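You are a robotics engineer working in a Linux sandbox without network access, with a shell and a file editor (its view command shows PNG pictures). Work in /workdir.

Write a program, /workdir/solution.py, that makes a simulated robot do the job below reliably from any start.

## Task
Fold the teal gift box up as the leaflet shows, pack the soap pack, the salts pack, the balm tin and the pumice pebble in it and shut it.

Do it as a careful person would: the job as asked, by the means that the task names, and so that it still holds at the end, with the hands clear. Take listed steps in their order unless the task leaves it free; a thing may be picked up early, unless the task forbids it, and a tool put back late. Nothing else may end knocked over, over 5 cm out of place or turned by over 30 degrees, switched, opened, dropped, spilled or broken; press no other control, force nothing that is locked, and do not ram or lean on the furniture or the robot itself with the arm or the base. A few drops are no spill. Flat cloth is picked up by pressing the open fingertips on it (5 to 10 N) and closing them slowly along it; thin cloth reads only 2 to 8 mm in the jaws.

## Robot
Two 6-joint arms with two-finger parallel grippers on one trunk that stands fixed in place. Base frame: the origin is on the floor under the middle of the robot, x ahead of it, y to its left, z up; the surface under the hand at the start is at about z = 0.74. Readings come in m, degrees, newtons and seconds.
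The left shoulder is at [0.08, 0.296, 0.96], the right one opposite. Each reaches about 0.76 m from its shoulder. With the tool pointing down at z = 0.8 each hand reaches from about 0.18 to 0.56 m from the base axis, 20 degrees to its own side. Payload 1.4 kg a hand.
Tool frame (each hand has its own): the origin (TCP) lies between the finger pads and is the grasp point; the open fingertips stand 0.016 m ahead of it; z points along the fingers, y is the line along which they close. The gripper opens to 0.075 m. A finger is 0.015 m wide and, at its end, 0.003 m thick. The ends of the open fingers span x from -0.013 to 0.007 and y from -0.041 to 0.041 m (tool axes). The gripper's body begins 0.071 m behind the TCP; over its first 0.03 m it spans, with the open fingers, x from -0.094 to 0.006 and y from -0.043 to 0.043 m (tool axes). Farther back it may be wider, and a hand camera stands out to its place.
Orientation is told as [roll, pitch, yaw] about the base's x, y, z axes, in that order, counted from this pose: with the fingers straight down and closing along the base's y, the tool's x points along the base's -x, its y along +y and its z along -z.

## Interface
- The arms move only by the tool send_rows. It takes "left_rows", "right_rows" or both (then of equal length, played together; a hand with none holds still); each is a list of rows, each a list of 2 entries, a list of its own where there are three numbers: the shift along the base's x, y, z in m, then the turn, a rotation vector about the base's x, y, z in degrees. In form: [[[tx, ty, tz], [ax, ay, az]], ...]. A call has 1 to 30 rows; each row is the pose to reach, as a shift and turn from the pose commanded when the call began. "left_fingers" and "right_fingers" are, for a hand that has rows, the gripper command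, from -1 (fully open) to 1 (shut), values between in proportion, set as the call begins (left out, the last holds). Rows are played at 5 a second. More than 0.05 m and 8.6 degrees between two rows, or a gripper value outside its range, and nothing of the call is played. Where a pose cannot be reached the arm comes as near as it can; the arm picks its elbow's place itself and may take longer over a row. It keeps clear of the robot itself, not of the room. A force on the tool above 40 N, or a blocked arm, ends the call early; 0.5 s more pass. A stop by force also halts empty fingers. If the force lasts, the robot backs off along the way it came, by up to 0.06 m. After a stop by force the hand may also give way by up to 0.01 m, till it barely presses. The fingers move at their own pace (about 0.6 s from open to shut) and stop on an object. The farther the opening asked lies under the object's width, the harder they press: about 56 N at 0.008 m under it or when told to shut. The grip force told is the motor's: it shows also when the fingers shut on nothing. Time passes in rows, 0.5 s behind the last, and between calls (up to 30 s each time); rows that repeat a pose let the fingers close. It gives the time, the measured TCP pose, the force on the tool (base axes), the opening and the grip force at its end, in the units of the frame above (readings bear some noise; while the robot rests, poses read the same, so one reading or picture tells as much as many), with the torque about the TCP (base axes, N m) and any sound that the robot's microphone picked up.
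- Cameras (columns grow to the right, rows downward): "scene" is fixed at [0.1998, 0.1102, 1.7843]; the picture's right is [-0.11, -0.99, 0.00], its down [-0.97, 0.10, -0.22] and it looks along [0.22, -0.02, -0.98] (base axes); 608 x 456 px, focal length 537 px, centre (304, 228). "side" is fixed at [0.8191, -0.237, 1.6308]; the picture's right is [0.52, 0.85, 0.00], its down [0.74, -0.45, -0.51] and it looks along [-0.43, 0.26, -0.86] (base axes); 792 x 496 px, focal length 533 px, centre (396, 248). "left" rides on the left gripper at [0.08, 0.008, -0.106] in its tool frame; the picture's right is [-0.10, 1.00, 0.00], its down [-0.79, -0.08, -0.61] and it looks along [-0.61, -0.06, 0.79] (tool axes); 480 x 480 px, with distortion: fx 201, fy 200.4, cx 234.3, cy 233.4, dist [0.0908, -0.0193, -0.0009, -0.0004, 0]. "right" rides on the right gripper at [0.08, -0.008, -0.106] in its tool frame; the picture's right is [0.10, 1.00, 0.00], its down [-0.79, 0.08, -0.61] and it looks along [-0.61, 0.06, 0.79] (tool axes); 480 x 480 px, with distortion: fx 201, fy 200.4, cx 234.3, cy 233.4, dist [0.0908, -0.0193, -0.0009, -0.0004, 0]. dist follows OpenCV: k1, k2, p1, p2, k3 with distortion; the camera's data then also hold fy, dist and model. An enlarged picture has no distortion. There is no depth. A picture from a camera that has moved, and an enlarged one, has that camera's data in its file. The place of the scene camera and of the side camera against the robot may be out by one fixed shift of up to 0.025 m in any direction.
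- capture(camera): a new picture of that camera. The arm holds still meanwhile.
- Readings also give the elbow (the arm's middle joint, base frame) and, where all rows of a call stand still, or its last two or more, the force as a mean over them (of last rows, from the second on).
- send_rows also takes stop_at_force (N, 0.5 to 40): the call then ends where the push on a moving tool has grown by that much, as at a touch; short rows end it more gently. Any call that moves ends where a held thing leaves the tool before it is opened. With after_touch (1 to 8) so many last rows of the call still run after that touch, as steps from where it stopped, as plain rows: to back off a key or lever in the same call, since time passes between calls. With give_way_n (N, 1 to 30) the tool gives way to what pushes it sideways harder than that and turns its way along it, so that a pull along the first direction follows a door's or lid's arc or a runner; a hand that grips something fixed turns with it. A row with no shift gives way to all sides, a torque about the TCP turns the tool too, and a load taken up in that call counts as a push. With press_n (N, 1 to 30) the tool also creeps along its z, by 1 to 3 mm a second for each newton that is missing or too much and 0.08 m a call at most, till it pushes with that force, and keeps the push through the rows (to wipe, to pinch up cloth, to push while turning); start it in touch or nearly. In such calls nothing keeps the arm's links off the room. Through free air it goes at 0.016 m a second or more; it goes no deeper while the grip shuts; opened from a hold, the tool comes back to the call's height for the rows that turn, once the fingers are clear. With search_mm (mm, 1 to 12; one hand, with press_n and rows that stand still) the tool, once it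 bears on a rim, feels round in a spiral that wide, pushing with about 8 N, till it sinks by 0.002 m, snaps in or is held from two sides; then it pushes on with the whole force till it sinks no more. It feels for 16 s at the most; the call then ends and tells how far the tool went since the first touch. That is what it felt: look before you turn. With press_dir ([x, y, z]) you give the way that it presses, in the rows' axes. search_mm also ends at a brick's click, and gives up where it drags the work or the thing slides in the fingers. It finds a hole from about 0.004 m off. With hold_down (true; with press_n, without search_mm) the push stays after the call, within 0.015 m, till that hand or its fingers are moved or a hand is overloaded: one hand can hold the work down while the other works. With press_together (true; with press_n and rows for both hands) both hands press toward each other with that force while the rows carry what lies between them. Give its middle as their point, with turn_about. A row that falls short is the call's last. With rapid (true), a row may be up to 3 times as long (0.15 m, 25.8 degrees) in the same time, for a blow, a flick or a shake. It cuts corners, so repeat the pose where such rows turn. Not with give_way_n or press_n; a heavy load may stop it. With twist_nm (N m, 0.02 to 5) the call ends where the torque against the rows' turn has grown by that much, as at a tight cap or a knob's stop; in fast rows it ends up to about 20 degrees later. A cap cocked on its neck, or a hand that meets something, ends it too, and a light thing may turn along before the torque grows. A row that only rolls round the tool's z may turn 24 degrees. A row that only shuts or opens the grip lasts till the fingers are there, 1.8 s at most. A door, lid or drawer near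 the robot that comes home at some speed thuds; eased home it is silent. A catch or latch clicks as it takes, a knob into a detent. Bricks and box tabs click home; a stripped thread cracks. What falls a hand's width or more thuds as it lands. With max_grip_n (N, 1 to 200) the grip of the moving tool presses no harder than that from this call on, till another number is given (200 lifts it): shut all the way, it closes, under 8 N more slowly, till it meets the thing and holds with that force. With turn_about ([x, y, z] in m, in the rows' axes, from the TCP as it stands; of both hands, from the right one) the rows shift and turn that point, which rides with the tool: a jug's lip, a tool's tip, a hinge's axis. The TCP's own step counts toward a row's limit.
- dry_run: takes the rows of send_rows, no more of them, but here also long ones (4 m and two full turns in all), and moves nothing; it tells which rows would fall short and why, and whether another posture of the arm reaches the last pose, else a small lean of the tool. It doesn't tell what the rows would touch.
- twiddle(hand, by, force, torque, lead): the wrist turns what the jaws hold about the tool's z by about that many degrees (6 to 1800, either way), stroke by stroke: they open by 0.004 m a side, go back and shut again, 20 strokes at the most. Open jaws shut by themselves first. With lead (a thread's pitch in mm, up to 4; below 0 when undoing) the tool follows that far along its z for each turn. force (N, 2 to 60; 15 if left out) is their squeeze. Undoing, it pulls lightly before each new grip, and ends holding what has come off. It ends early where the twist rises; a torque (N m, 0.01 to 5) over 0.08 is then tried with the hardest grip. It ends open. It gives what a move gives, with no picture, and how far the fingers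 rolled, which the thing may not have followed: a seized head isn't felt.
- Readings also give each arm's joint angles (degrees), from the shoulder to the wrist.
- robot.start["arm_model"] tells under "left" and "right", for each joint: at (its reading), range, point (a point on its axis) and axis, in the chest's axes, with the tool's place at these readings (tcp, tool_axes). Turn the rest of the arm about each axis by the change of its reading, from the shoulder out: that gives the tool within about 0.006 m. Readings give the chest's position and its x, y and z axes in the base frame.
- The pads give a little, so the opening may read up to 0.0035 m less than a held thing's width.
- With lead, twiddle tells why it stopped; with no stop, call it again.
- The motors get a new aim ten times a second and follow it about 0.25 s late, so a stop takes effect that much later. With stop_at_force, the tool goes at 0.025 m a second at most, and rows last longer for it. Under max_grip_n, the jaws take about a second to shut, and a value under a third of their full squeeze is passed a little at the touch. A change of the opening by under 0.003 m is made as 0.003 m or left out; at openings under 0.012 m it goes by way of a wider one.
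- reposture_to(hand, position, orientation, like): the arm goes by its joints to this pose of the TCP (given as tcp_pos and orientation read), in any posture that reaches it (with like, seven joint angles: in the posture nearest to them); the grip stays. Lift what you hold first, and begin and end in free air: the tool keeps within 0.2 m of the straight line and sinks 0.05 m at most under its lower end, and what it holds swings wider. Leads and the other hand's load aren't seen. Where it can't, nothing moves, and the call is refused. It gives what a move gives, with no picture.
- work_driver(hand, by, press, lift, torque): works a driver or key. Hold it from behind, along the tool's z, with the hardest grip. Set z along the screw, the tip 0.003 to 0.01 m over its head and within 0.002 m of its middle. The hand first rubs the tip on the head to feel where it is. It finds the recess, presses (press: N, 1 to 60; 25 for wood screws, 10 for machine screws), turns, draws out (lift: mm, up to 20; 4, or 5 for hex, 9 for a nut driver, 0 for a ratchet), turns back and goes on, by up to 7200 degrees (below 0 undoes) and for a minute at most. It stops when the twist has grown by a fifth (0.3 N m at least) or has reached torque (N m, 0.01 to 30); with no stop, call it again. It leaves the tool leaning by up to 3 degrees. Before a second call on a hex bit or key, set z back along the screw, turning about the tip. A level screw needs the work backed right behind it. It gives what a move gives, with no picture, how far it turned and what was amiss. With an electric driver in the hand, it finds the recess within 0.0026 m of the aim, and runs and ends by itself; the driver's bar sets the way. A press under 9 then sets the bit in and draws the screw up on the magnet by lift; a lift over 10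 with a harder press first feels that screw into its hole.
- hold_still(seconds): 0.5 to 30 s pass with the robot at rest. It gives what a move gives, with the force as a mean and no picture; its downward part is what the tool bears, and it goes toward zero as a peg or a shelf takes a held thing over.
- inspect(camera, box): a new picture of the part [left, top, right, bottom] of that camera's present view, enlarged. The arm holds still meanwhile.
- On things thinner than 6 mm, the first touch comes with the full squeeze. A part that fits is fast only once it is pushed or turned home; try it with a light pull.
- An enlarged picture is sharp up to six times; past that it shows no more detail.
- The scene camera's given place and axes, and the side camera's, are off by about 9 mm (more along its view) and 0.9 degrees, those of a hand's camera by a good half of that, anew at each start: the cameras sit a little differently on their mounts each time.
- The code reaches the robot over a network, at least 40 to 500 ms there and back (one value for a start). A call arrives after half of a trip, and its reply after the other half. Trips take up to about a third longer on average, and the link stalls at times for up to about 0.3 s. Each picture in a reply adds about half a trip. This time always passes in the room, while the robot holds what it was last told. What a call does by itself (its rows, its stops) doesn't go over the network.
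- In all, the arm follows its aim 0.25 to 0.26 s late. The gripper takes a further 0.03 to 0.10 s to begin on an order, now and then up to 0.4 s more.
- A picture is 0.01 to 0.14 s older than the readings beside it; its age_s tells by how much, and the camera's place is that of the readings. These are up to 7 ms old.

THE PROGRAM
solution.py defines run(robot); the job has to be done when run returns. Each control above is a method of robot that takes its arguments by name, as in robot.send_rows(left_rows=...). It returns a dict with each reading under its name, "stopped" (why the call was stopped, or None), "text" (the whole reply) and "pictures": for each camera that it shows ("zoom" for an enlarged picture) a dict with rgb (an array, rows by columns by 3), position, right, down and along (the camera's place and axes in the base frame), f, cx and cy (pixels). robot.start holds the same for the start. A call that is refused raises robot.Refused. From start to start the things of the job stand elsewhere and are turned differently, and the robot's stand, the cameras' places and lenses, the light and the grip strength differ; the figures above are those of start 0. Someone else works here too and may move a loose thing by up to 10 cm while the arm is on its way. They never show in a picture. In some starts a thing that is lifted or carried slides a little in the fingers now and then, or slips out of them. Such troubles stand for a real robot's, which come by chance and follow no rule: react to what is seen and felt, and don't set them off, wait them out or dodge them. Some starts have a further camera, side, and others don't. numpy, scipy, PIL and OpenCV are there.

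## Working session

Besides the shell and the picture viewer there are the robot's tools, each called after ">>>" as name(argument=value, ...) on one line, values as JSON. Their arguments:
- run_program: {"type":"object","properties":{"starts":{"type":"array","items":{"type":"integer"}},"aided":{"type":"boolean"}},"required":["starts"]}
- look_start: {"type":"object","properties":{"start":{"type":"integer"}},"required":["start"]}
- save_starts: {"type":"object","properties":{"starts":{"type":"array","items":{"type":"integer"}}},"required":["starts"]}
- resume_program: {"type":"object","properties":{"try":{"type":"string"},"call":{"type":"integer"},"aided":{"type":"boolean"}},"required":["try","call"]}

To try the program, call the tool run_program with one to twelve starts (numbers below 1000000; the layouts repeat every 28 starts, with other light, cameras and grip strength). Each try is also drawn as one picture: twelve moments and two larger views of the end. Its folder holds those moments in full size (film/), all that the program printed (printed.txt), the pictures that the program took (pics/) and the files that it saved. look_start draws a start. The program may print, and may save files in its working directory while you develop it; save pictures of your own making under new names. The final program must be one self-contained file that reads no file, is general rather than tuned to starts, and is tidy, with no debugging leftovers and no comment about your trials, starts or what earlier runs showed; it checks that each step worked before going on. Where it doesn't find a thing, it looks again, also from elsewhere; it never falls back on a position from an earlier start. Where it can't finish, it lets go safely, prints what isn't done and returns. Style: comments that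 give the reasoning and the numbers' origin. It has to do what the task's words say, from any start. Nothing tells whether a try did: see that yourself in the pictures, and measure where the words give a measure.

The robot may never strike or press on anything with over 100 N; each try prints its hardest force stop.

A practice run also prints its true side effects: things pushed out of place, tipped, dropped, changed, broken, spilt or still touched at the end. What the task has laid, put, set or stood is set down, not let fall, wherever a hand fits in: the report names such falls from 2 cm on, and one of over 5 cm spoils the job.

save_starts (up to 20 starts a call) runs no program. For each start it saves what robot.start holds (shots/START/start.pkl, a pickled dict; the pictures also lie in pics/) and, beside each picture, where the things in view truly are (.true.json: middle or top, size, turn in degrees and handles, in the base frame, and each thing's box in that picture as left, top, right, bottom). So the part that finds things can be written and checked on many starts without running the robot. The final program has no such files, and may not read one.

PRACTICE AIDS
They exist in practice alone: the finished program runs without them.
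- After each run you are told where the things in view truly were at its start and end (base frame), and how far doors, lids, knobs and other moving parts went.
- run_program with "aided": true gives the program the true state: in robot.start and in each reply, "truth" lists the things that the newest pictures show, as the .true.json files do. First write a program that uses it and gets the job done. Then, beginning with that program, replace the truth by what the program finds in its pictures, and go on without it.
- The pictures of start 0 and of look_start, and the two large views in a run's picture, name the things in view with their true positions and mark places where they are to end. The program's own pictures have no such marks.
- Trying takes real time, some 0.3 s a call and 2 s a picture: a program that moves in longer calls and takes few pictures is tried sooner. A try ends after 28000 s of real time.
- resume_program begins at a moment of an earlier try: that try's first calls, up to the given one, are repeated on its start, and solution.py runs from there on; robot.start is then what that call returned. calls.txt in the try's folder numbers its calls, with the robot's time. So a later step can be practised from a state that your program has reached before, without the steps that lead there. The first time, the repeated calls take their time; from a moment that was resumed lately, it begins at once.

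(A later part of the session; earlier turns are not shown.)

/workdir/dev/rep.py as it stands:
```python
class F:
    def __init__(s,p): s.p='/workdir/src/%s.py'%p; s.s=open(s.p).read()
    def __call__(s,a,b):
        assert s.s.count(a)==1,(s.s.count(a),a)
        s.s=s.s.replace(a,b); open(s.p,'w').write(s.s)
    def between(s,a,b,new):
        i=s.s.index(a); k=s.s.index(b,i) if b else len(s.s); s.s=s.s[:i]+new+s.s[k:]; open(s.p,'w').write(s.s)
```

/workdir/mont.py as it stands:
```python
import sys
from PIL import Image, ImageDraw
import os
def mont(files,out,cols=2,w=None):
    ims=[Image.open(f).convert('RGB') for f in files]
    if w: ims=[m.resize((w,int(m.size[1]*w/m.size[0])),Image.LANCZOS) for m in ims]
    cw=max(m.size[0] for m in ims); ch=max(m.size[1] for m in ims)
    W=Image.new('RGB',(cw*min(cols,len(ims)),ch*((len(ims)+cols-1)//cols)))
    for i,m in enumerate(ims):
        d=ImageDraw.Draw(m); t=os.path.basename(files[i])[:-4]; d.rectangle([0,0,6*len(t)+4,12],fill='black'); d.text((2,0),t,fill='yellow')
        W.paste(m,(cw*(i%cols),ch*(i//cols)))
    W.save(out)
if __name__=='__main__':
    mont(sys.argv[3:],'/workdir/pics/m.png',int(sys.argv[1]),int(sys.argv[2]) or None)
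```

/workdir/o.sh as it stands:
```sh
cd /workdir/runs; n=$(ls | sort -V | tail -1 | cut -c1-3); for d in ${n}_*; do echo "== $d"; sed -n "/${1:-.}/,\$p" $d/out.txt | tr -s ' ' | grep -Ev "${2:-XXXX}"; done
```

```bash
cd /workdir && ./o.sh . 'things|lost|edge|flap .* c\[|free' | cut -c1-130
```

```text
== 054_start0
MARK a 16 T30
20 down w75 g0 t-5 I(-15 3) 
21 pinch -5.5 slid 10 w54 g7 t1 I(-5 -1) fs4/-0
22 rock w37 g0 t20 I(-5 -0) 
28 down w74 g0 t-4 I(-14 0) 
29 pinch -4.7 slid 12 w51 g0 t2 I(-2 -2) 
35 down w74 g0 t-5 I(-16 -1) 
36 pinch -4.4 slid 6 w60 g7 t1 I(-11 -3) fs7/-0
37 rock w46 g0 t21 I(-10 -3) fs10/-0
43 down w75 g0 t-2 I(-18 -2) fs10/10
44 pinch -1.5 slid 0 w64 g4 t3 I(-17 -2) fs18/10
45 rock w44 g13 t53 I(-8 -4) fs61/10
55 up w12 g9 t1 I(7 23) fs62/32
57 grasp w3 g17 t-2 I(-12 29) fs85/32
59 over w4 g56 t60 I(-28 12) fs151/32 ffe-42/-0 fbe-42/0
MARK b 64 T140
68 down w74 g0 t-5 I(-21 3) fs90/91 ffe-22/-22 fbe?/-22
69 pinch -5.5 slid 10 w57 g7 t1 I(-11 -1) ns5/0
70 rock w55 g7 t21 I(-13 -1) ns29/0
76 down w75 g0 t-2 I(-23 -1) ffe-22/-23 ns9/11
77 pinch -1.5 slid -0 w70 g5 t3 I(-23 -2) ns17/11
78 rock w51 g1 t47 I(-17 -2) fbe-22/-22 ns76/11
88 up w11 g4 t-0 I(-6 23) ffe-22/-23 fbe?/-22 ns70/37
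90 grasp w3 g8 t-0 I(-4 28) ns85/37
 >> 91 the left forearm leant on something, up to 12 N
92 over w4 g13 t56 I(-32 7) fbe-22/-22 ns143/37 nfe-14/1 nbe-15/-0
 >> 93 the left forearm leant on something, up to 11 N
MARK c 97 T226
97 ear far front ear left [1, 0] top 146 
107 grip l p[122 130 32] e[3 1 0] w2.2 g56 F[-5 3 3] B[ 6 -3 0] ffe-22/-22 ns?/86
112 over l p[82 52 33] e[4 0 0] w2.2 g56 F[-2 -1 2] B[ 9 -1 1] ffe145/-22 fbe-22/-22 ns85/86
117 ear B[ 6 -2 0] fs88/89 ffe87/84
122 down w66 g0 t-3 I(-10 -1) fs88/89 ffe?/84 fbe-22/-22 ns85/86
123 pinch -5.5 slid 4 w46 g8 t1 I(-6 -2) lf3/-0
124 rock w36 g0 t22 I(-1 -1) lf8/-0
130 down w67 g0 t-2 I(-11 -3) lf7/7
131 pinch -2.2 slid 1 w49 g6 t4 I(-10 -3) lf14/7
132 rock w36 g16 t53 I(-2 -4) lf64/7
139 up w11 g5 t-1 I(3 17) lf62/34
141 grasp w3 g14 t-1 I(-1 24) lf87/34
143 carried [411.1 83. -5.5] to [406 85 -6] B[ 6 -3 0] lf88/88 ffe?/87
145 carried [413.9 85.1 -7. ] to [406 85 -6] B[ 6 -3 0] nbe-1/4
147 carried [413.7 84.9 -7.1] to [406 85 -6] B[ 6 -3 0] nbe-1/5
151 ear near front ear left [-1, 0] top 146 
160 grip l p[-102 116 32] e[-1 -2 0] w1.9 g56 F[1 2 6] B[ 6 -3 0] fs?/88 fbe?/-22 ns85/85 nfe5/5
165 over l p[-85 61 36] e[ 2 -2 3] w1.9 g56 F[ 7 -2 -2] B[ 4 -3 -1] lf?/51 fs88/88 ffe86/88 fbe-22/-22 nfe145/5
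170 ear B[ 6 -3 0] fs88/89 ns86/86 nfe86/90
MARK d 170 T414
170 ear far back ear right [1, -15] top 121 
179 grip r p[ 123 -137 25] e[ 4 -8 -7] w1.9 g56 F[2 2 2] B[ 6 -3 1] ns?/86
183 over r p[ 63 -70 28] e[-2 -4 -6] w1.9 g56 F[-10 -10 1] B[ 55 11 -21] fbe101/-22 ns85/86
188 LOST 0.08 lf51/51 fbe52/-22 nfe?/90
191 ear B[ 5 -3 0] fs?/88 ffe?/88 fbe?/51 nfe86/91
191 ear far back ear left [1, -15] top 157 
196 grip l p[ 69 -115 37] e[1 1 4] w1.9 g56 F[-4 2 4] B[ 5 -4 0] fs88/88 ffe86/88 fbe51/51 ns85/90 nfe?/91
198 over l p[ 89 -47 37] e[3 0 4] w1.9 g56 F[-5 0 1] B[ 5 -5 0] lf?/50 fs89/88 fbe157/51 nfe86/91
203 ear B[ 5 -4 0] fs87/88 fbe94/95
203 ear near back ear left [-1, 0] top 157 
213 grip l p[-100 -116 32] e[3 3 0] w2.2 g56 F[ 2 -1 5] B[ 5 -3 0] lf51/50 ffe?/88 fbe94/93 ns85/86 nfe86/92 nbe2/2
218 over l p[-90 -59 34] e[3 2 1] w2.2 g56 F[ 7 -1 -3] B[7 6 2] lf?/50 ffe86/88 nbe154/2
223 ear B[ 5 -3 0] ns84/85 nbe93/2
223 ear near back ear left [-1, 0] top 157 
233 grip l p[-100 -116 32] e[3 2 0] w0.0 g43 F[1 1 3] B[ 5 -3 0] lf51/50 ffe?/88
237 ear B[ 5 -3 0] nbe92/91
MARK e 237 T593
243 down w71 g0 t-4 I(-20 2) lf?/51 ffe86/87 ns84/86 nfe86/91
244 pinch -5.5 slid 7 w59 g4 t1 I(-14 -1) wt2/0 iw2/0
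245 rock w45 g10 t55 I(-9 -2) wt10/0 iw52/0
MARK f 250 T622
260 up w12 g10 t1 I(10 26) wt11/0 iw47/28 nfe86/91
262 grasp w3 g12 t-0 I(-1 35) wt16/0 iw67/28
263 front up l p[-17 107 78] e[-2 20 1] w2.6 g8 F[11 4 -2] B[ 5 -3 0] fw53/0 wt11/0 iw48/28
268 rest l p[-17 192 95] e[-11 8 -9] w41.8 g0 F[-7 -3 -2] B[ 5 -2 0] fw24/29 wt6/0 iw35/34
269 swept l p[-18 96 58] e[-13 13 10] w41.5 g0 F[-1 3 6] B[ 5 -2 0] fw65/29 wt16/0 iw91/34
271 r1 l p[-18 93 53] e[-13 14 17] w29.3 g0 F[0 2 8] B[ 5 -2 0] fw61/29 iw100/34 ns87/84
272 r2 l p[-18 92 49] e[-13 8 23] w18.5 g0 F[-7 -3 12] B[ 5 -2 0] iw104/34 fs89/88 ns89/84
274 r3 l p[-18 86 49] e[-13 -2 27] w0.0 g39 F[-12 -3 12] B[ 5 -2 0] fw57/29
275 r4 l p[-19 86 46] e[-14 -2 26] w0.0 g39 F[-7 -4 29] B[ 5 -2 0] iw106/34
279 r5 l p[-20 96 115] e[-1 10 -1] w40.1 g0 F[-1 0 -2] B[ 5 -2 0] fw31/29 wt6/0 iw62/34 ns86/84
MARK g 280 T678
== 054_start16
MARK a 16 T32
20 down w67 g0 t-5 I(-14 2) 
21 pinch -5.5 slid 11 w43 g13 t2 I(-2 -2) lf4/0
27 down w67 g0 t-4 I(-14 -0) 
28 pinch -4.3 slid 7 w49 g7 t2 I(-7 -3) 
29 rock w46 g9 t23 I(-8 -2) lf32/1
35 down w67 g1 t-1 I(-15 -3) lf12/12
36 pinch -1.5 slid 6 w48 g12 t5 I(-9 -3) lf20/12
37 rock w35 g14 t54 I(-2 -3) lf69/12
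44 up w8 g4 t-2 I(-4 22) lf63/37
 >> 46 row 1 (right): 40 N 
46 grasp w2 g58 t-3 I(-8 27) lf87/37
48 carried [403. 98.3 -7.3] to [392 85 -6] B[10 -5 0] lf87/87
50 carried [388.7 87. -5.7] to [392 85 -6] B[10 -6 1] 
59 down w75 g0 t-5 I(-17 3) lf?/50
60 pinch -5.5 slid 14 w50 g11 t2 I(-2 -1) fs4/0
66 down w75 g0 t-4 I(-15 -1) 
67 pinch -4.2 slid 6 w57 g8 t2 I(-9 -3) fs5/0
68 rock w39 g0 t21 I(-13 -5) fs9/0
74 down w75 g0 t-1 I(-17 -3) fs9/8
75 pinch -1.5 slid 1 w59 g10 t4 I(-15 -4) fs16/8
76 rock w44 g16 t51 I(-14 -14) fs64/8
86 up w12 g7 t1 I(0 26) fs68/34
88 grasp w2 g58 t-1 I(-10 32) fs88/34
90 over w4 g58 t60 I(-27 9) fs151/34 ffe-42/-0 fbe-42/-1
MARK b 95 T209
101 up w9 g1 t0 I(-1 22) lf67/49 ffe?/-22 fbe-22/-21
103 grasp w3 g22 t-0 I(-1 24) lf90/49 fs90/90
105 carried [400. 83.8 -11.6] to [406 85 -13] B[ 9 -5 1] lf90/90
107 carried [404.8 84.2 -12.6] to [406 85 -13] B[ 8 -5 1] 
116 down w75 g0 t-3 I(-11 2) lf?/52 fs90/89 ffe-22/-21
117 pinch -5.5 slid 8 w54 g7 t3 I(-4 -0) ns5/-0
118 rock w40 g0 t22 I(-6 1) fbe-22/-22 ns3/-0
124 down w74 g0 t-2 I(-11 -1) lf?/53 fbe?/-21 ns3/4
125 pinch -3.5 slid -0 w61 g7 t4 I(-11 -1) fbe-22/-21 ns8/4
126 rock w38 g0 t36 I(-14 -0) ns4/4
132 down w74 g0 t-1 I(-10 -2) fbe?/-22
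133 pinch -3.4 slid 2 w58 g15 t5 I(-8 -3) fbe-22/-22 ns8/4
134 rock w37 g0 t37 I(-11 -2) ns3/4
140 down w74 g0 t-2 I(-13 -1) fbe?/-21
141 pinch -3.9 slid 2 w60 g6 t4 I(-10 -2) fbe-22/-21 ns9/3
142 rock w37 g0 t22 I(-11 -1) ns4/3
148 down w75 g1 t-3 I(-10 -2) fbe?/-21
149 pinch -4.7 slid 0 w60 g8 t3 I(-10 -2) fbe-22/-21
150 rock w57 g11 t23 I(-13 -1) ns33/4
156 down w75 g1 t-1 I(-11 -2) fbe?/-21 ns12/11
157 pinch -2.2 slid 4 w55 g15 t5 I(-7 -2) fbe-22/-21 ns17/11
158 rock w46 g7 t39 I(-6 -1) ns53/11
169 up w11 g10 t-2 I(-11 31) lf?/52 fs90/89 ffe?/-21 fbe-22/-21 ns60/25 nfe0/3
171 grasp w3 g12 t-2 I(-12 34) ns83/25
173 over w4 g15 t57 I(-42 13) ns148/25 nfe-28/3 nbe-28/0
MARK c 178 T413
178 ear far front ear left [1, 0] top 146 
187 grip l p[122 134 32] e[3 5 1] w2.0 g58 F[-11 1 1] B[ 8 -4 0] lf52/52 fs88/89 ffe-21/-21 fbe?/-21 ns?/89 nfe?/-13
192 over l p[81 54 34] e[3 2 1] w2.0 g58 F[ 9 -2 4] B[12 -3 0] lf?/52 ffe145/-21 fbe-22/-21 ns88/89 nfe-13/-13
197 ear B[ 9 -4 0] fs88/87 ffe87/88
197 ear near front ear left [-1, 0] top 146 
207 grip l p[-110 117 32] e[1 0 1] w2.0 g59 F[ 5 2 -1] B[ 8 -4 0] lf52/52 fs?/88 ffe?/91 fbe?/-21 ns85/89 nfe-14/-13
212 over l p[-85 63 37] e[2 0 3] w2.0 g58 F[ 7 -2 -3] B[-4 -3 -5] lf?/52 fs88/88 ffe86/91 fbe-22/-21 nfe140/-13
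217 ear B[ 8 -4 0] ns86/86 nfe84/86 nbe-13/-13
MARK d 217 T541
217 ear far back ear right [1, 0] top 145 
226 grip r p[ 121 -131 33] e[ 3 -2 2] w2.0 g58 F[-4 -3 2] B[ 8 -4 0] lf?/53 ns?/86 nfe84/85 nbe?/-14
231 over r p[ 79 -51 35] e[2 1 2] w2.0 g58 F[-3 -4 2] B[13 -4 -1] fs89/88 fbe144/-21 ns86/86 nbe-13/-14
236 ear B[ 8 -5 0] lf?/52 fs89/89 fbe86/86
236 ear near back ear right [1, 0] top 100 
246 grip r p[-115 -132 32] e[-1 -1 1] w2.0 g58 F[ 2 -1 4] B[ 8 -4 1] lf?/53 fs?/88 fbe?/85 nbe-14/-13
250 over r p[-61 -81 37] e[0 0 1] w2.0 g58 F[ 0 -1 4] B[ 8 -4 1] fs89/88 fbe86/85 nbe100/-13
255 ear B[ 8 -4 1] lf52/53 ffe?/91 nbe51/51
255 ear near back ear right [-1, 0] top 157 
261 grip r p[ -81 -106 34] e[0 1 0] w2.0 g58 F[1 0 2] B[ 8 -4 0] lf52/52 fs89/89
263 over r p[-92 -60 35] e[1 0 2] w2.0 g58 F[ -2 -11 0] B[ 8 -2 2] lf?/52 ffe86/91 nbe155/51
268 ear B[ 7 -4 0] ns84/85 nfe84/86 nbe93/92
MARK e 268 T692
273 down w71 g0 t-4 I(-13 2) lf?/52 fs89/89 fbe86/84 nfe84/85 nbe93/92
274 pinch -5.5 slid 6 w53 g6 t1 I(-8 -1) 
275 rock w42 g13 t53 I(-5 -0) wt3/0 iw54/0 ffe83/91
MARK f 280 T719
290 up w10 g2 t3 I(11 32) fw4/0 wt7/0 iw49/26 lf?/53
292 grasp w2 g58 t-1 I(-4 34) iw83/26
293 front up l p[-15 96 79] e[0 9 1] w2.0 g58 F[-7 5 0] B[ 4 -17 0] fw50/0 iw56/26 fs87/89 fbe85/84
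298 rest l p[ -7 192 103] e[-4 0 -2] w41.9 g0 F[-11 -1 -1] B[ 8 -4 0] fw23/24 iw44/44 lf?/52 fs87/88 ffe85/88
299 swept l p[-6 79 48] e[-1 -4 0] w41.9 g0 F[1 1 3] B[ 7 -6 0] fw20/24
301 r1 l p[-5 77 36] e[ 0 -2 0] w30.0 g0 F[1 1 3] B[ 7 -6 0] 
302 r2 l p[-5 80 26] e[ 0 -4 0] w18.2 g0 F[-1 -2 2] B[ 7 -6 0] 
304 r3 l p[-7 86 21] e[-2 -2 -1] w0.0 g44 F[-2 0 3] B[ 7 -6 0] 
305 r4 l p[-11 86 2] e[ -6 -2 -18] w0.0 g44 F[ 0 -3 11] B[ 7 -6 0] 
309 r5 l p[-5 81 73] e[ 5 -5 1] w39.9 g0 F[-1 0 -2] B[10 9 0] 
MARK g 310 T780
== 054_start22
MARK a 16 T28
20 down w74 g0 t-5 I(-17 5) 
21 pinch -5.5 slid 14 w50 g6 t1 I(-3 0) fs3/-0
27 down w74 g0 t-4 I(-18 1) 
28 pinch -3.7 slid 10 w55 g5 t3 I(-8 -2) fs7/1
29 rock w38 g0 t22 I(-12 -4) 
35 down w74 g0 t-4 I(-15 -1) 
36 pinch -4.3 slid 8 w52 g7 t2 I(-7 -3) 
37 rock w36 g0 t21 I(-11 -5) 
43 down w74 g0 t-4 I(-15 -0) 
44 pinch -4.3 slid 7 w54 g7 t2 I(-8 -2) fs4/-1
45 rock w36 g0 t22 I(-11 -4) 
51 down w74 g0 t-4 I(-15 -1) 
52 pinch -4.4 slid 7 w55 g5 t2 I(-8 -3) 
53 rock w40 g0 t21 I(-13 -4) 
59 down w74 g0 t-4 I(-16 -0) 
60 pinch -4.4 slid 6 w56 g5 t2 I(-11 -3) fs5/-1
61 rock w37 g0 t21 I(-14 -5) 
67 down w74 g0 t-4 I(-15 0) 
68 pinch -4.4 slid 8 w54 g4 t2 I(-8 -2) 
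69 rock w36 g0 t21 I(-10 -3) 
75 down w74 g0 t-4 I(-15 -0) 
76 pinch -4.6 slid 10 w52 g7 t2 I(-5 -3) fs4/-1
77 rock w36 g0 t22 I(-9 -4) 
GIVEUP the far side does not come up from the table
== 054_start5
MARK a 16 T27
20 down w67 g0 t-4 I(-17 4) 
21 pinch -5.5 slid 7 w50 g6 t1 I(-10 1) lf5/0
22 rock w36 g0 t22 I(-10 3) 
28 down w67 g0 t-1 I(-18 0) lf7/7
29 pinch -2.0 slid 9 w49 g10 t5 I(-10 0) lf19/7
30 rock w36 g12 t44 I(-3 1) lf58/7
37 up w10 g7 t-2 I(-7 22) lf60/27
39 grasp w3 g10 t-2 I(-7 24) lf87/27
41 carried [418. 58.1 -2.7] to [406 50 0] B[3 1 0] lf87/70
43 carried [397.1 52.1 1.3] to [406 50 0] B[3 1 0] 
45 carried [396.7 51.8 1.4] to [406 50 0] B[3 0 0] 
54 down w74 g0 t-6 I(-17 5) lf?/50
55 pinch -5.5 slid 15 w51 g8 t1 I(-3 -0) fs4/0
56 rock w36 g0 t20 I(-8 -1) 
62 down w74 g0 t-3 I(-16 1) 
 >> 63 row 11 (left): 40 N 
68 down w74 g0 t-3 I(-23 -1) fs2/2
69 pinch -3.1 slid 10 w57 g6 t3 I(-12 -4) fs7/2
70 rock w43 g0 t23 I(-14 -5) fs10/2
76 down w75 g0 t-2 I(-20 -2) fs10/9
77 pinch -1.5 slid 1 w66 g7 t4 I(-20 -2) fs18/9
78 rock w44 g10 t52 I(-16 -11) fs62/9
89 up w11 g6 t1 I(2 17) fs72/31
91 grasp w3 g9 t-0 I(-3 27) fs86/31
93 over w3 g55 t58 I(-31 3) fs150/31 ffe-36/-0 fbe-36/-1
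MARK b 98 T192
104 up w10 g2 t0 I(2 15) lf74/50 fs88/119 ffe?/-26
106 grasp w2 g20 t0 I(2 19) l2/0 lf86/50
108 carried [384. 45.5 -11.3] to [392 50 -13] B[2 0 0] lf87/70 fbe-19/-2
110 carried [393.3 49.2 -13.3] to [392 50 -13] B[2 0 0] fs88/118
118 down w75 g0 t-6 I(-23 -1) lf?/49 fs88/127
119 pinch -5.5 slid -2 w71 g7 t-1 I(-25 -2) ns8/-0
120 rock w65 g8 t20 I(-24 0) ns39/-0
126 down w75 g0 t-2 I(-22 1) lf?/50 ns16/23
127 pinch -1.5 slid 0 w67 g5 t-2 I(-22 0) 
128 rock w45 g2 t43 I(-12 4) ns62/23
138 up w11 g7 t-1 I(-7 30) ffe?/-31 ns64/32
140 grasp w2 g14 t-1 I(-6 32) ns87/32
142 over w2 g55 t57 I(-32 14) ffe-18/-31 ns148/32 nfe-28/2 nbe-28/-1
MARK c 147 T302
147 ear far front ear left [1, 0] top 146 
157 grip l p[118 119 42] e[-11 -4 11] w1.9 g54 F[-16 0 5] B[-3 5 1] lf50/51 fs84/137 ffe-37/-37 ns?/89 nfe?/-14 nbe-13/-14
162 over l p[81 60 44] e[ 3 8 11] w1.9 g55 F[0 1 6] B[-5 -5 2] lf?/51 fs89/137 ffe146/-37 ns88/89 nfe-13/-14
167 ear B[1 3 0] fs90/89 ffe87/101 fbe-18/0
167 ear near front ear left [-1, 0] top 146 
177 grip l p[-109 117 32] e[ 2 -1 1] w2.1 g54 F[ 5 1 -1] B[ 2 1 -1] lf50/50 fs?/89 ffe?/99 ns85/89 nfe-14/-14
182 over l p[-84 61 35] e[ 4 -2 2] w2.1 g55 F[ 6 -2 -2] B[-3 2 -3] lf?/50 fs90/89 ffe87/99 fbe-18/2 nfe143/-14
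187 ear B[1 2 0] ns85/86 nfe86/89 nbe-13/-13
MARK d 187 T420
187 ear far back ear right [1, 0] top 157 
196 grip r p[ 105 -135 33] e[ 4 -3 1] w2.1 g56 F[-6 -3 3] B[2 2 0] fs88/89 ffe87/97 ns?/86 nfe86/87 nbe?/-14
201 over r p[ 89 -49 35] e[ 4 -1 3] w2.1 g56 F[5 6 4] B[3 1 0] fbe156/2 ns85/86 nbe-13/-14
206 ear B[1 1 0] fs88/87 ffe87/93 fbe94/93
206 ear near back ear right [1, -15] top 100 
216 grip r p[-113 -132 32] e[ 1 -1 1] w2.1 g55 F[0 0 4] B[1 2 0] fs?/87 ffe87/91 fbe?/91 nbe-13/-13
220 over r p[-59 -84 39] e[ 2 -3 3] w2.1 g55 F[ 0 6 -3] B[-4 4 2] fs88/87 fbe93/91 nbe98/-13
225 ear B[1 3 0] lf50/51 ffe?/91 fbe93/92 nbe50/50
225 ear near back ear right [-1, 0] top 157 
231 grip r p[ -82 -109 33] e[-1 -1 -1] w2.1 g55 F[2 1 3] B[-1 2 0] fbe93/91
233 over r p[-94 -61 35] e[-1 -1 2] w2.1 g55 F[-2 -4 1] B[-5 1 2] lf?/51 ffe87/91 nbe155/50
238 ear B[1 2 0] ns85/85 nbe93/92
MARK e 238 T554
243 down w71 g0 t-5 I(-14 4) lf?/51 fs88/87 fbe93/91 ns85/86 nbe93/91
244 pinch -5.5 slid 11 w48 g5 t2 I(-4 0) iw4/0
245 rock w31 g0 t52 I(-3 -1) 
MARK f 250 T576
260 up w10 g0 t1 I(4 16) iw1/37
262 grasp w0 g41 t2 I(5 24) 
271 up w10 g0 t0 I(-4 16) iw1/38
273 grasp w0 g42 t0 I(-2 22) 
282 up w9 g0 t0 I(-4 16) 
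284 grasp w0 g38 t0 I(-3 24) 
GIVEUP the inner wall slips out of the jaws
```

```bash
cd /workdir; grep -hE 'flap .* c\[|rock|hold' runs/054_start*/out.txt | tr -s ' ' | awk '/ flap /{l=$0; next} /rock/{if(l){printf "\n%s :", substr(l,1,62)}; l=""; printf " %s%s",$3,$4} /hold/{printf "\n%s",$0}' ; echo; cat dev/m5.py; ls -la --time-style=full-iso runs/054_start*/out.txt runs/054_start*/solution.py | awk '{print $7,$9}'; tail -3 runs/054_start16/printed.txt | cut -c1-300
```

```text
16 flap far side left c[101.5 50. ] f[-0. 1.] lean 0 0..60  : w37g0 w46g0 w44g13
64 flap near side left c[-101.5 0. ] f[0. 1.] lean 0 0..50  : w55g7 w51g1
118 flap lid flap right c[ 40. -312.6] f[-1. 0.] lean 12 0..60 : w36g0 w36g16
239 flap inner wall left c[ 0. 146.5] f[-1. -0.] lean -12 0..5 : w45g10
16 flap lid flap right c[ -40. -312.6] f[-1. 0.] lean 0 0..55  : w46g9 w35g14
55 flap far side left c[101.5 50. ] f[ 0. -1.] lean 0 0..60  : w39g0 w44g16
112 flap near side left c[-101.5 50. ] f[-0. -1.] lean 12 0..4 : w40g0 w38g0 w37g0 w37g0 w57g11 w46g7
269 flap inner wall left c[ 0. 146.5] f[-1. -0.] lean -12 0..5 : w42g13
16 flap far side left c[101.5 50. ] f[-0. 1.] lean -24 0..60  : w38g0 w36g0 w36g0 w40g0 w37g0 w36g0 w36g0
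16 flap lid flap right c[ -40. -312.6] f[-1. 0.] lean 0 0..45  : w36g0 w36g12
50 flap far side left c[101.5 50. ] f[ 0. -1.] lean 0 0..60  : w36g0 w43g0 w44g10
114 flap near side right c[-101.5 -50. ] f[-0. -1.] lean -12 0 : w65g8 w45g2
239 flap inner wall left c[ 0. 146.5] f[-1. -0.] lean -24 0..6 : w31g0
def main(j):
    j.find_blank(); j.survey()
    for name in('lid flap','inner wall','far wing','near wing'):
        f=j.plan_flap(name,j.box)[1]
        if f is None or f.dip: continue
        if name=='inner wall' and f.arm is j.left: f=Flap(j.box,name,j.left,0,-1,-12)
        a=f.arm; j.park(j.motion.other(a)); o=''
        for r0 in(-3,-4.5,-6,-7.5,-9):
            j.hover(f); P=20; L=f.length; s=f.straddle(r0,f.wide,P,f.INSIDE)
            j.go(a,raised(s,10),raised(s,0,.15),s,width=f.wide); l=f.inner_tip()
            j.go(a,*[f.straddle(r0+r,L+18,P,18) for r in np.linspace(0,6,14)],width=L+2,squeeze=5)
            o+=' | %.1f s%.0f w%+.0f g%.0f a%.0f'%(r0,(f.inner_tip()-l)@f.out,a.width-L,G['last'][a.name+'_gripper_force'],G['an'].get(name,-9))
            j.go(a,*[f.straddle(r0+r,L+16,P,16) for r in (6,6,6)],f.straddle(1,L+16,P,16),f.straddle(4,L+16,P,16),width=L-12,squeeze=12)
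            o+=' > w%+.0f a%.0f'%(a.width-L,G['an'].get(name,-9))
            j.go(a,pressing(a.goal,3)); j.go(a,raised(a.goal,0),width=f.wide,wait=1)
        log(name,a.name[0],f.lean,o)
20:37:08.858662012 runs/054_start0/out.txt
20:20:59.377242978 runs/054_start0/solution.py
20:38:44.724181998 runs/054_start16/out.txt
20:20:55.865358727 runs/054_start16/solution.py
20:23:44.028047312 runs/054_start22/out.txt
20:20:59.285475453 runs/054_start22/solution.py
20:36:21.378457592 runs/054_start5/out.txt
20:20:59.587521355 runs/054_start5/solution.py
```

```bash
cd /workdir && ls runs/054_start5/v*.jpg | xargs -n1 basename | tr '\n' ' '; python3 mont.py 1 1300 runs/054_start5/v098.jpg runs/054_start5/v250.jpg
```

```text
v019.jpg v027.jpg v035.jpg v041.jpg v043.jpg v045.jpg v049.jpg v053.jpg v061.jpg v067.jpg v075.jpg v083.jpg v087.jpg v098.jpg v102.jpg v108.jpg v110.jpg v114.jpg v117.jpg v125.jpg v133.jpg v136.jpg v147.jpg v150.jpg v155.jpg v167.jpg v171.jpg v175.jpg v187.jpg v190.jpg v194.jpg v206.jpg v210.jpg v214.jpg v225.jpg v229.jpg v238.jpg v242.jpg v250.jpg v254.jpg v258.jpg v266.jpg v269.jpg v277.jpg v280.jpg v288.jpg 
```

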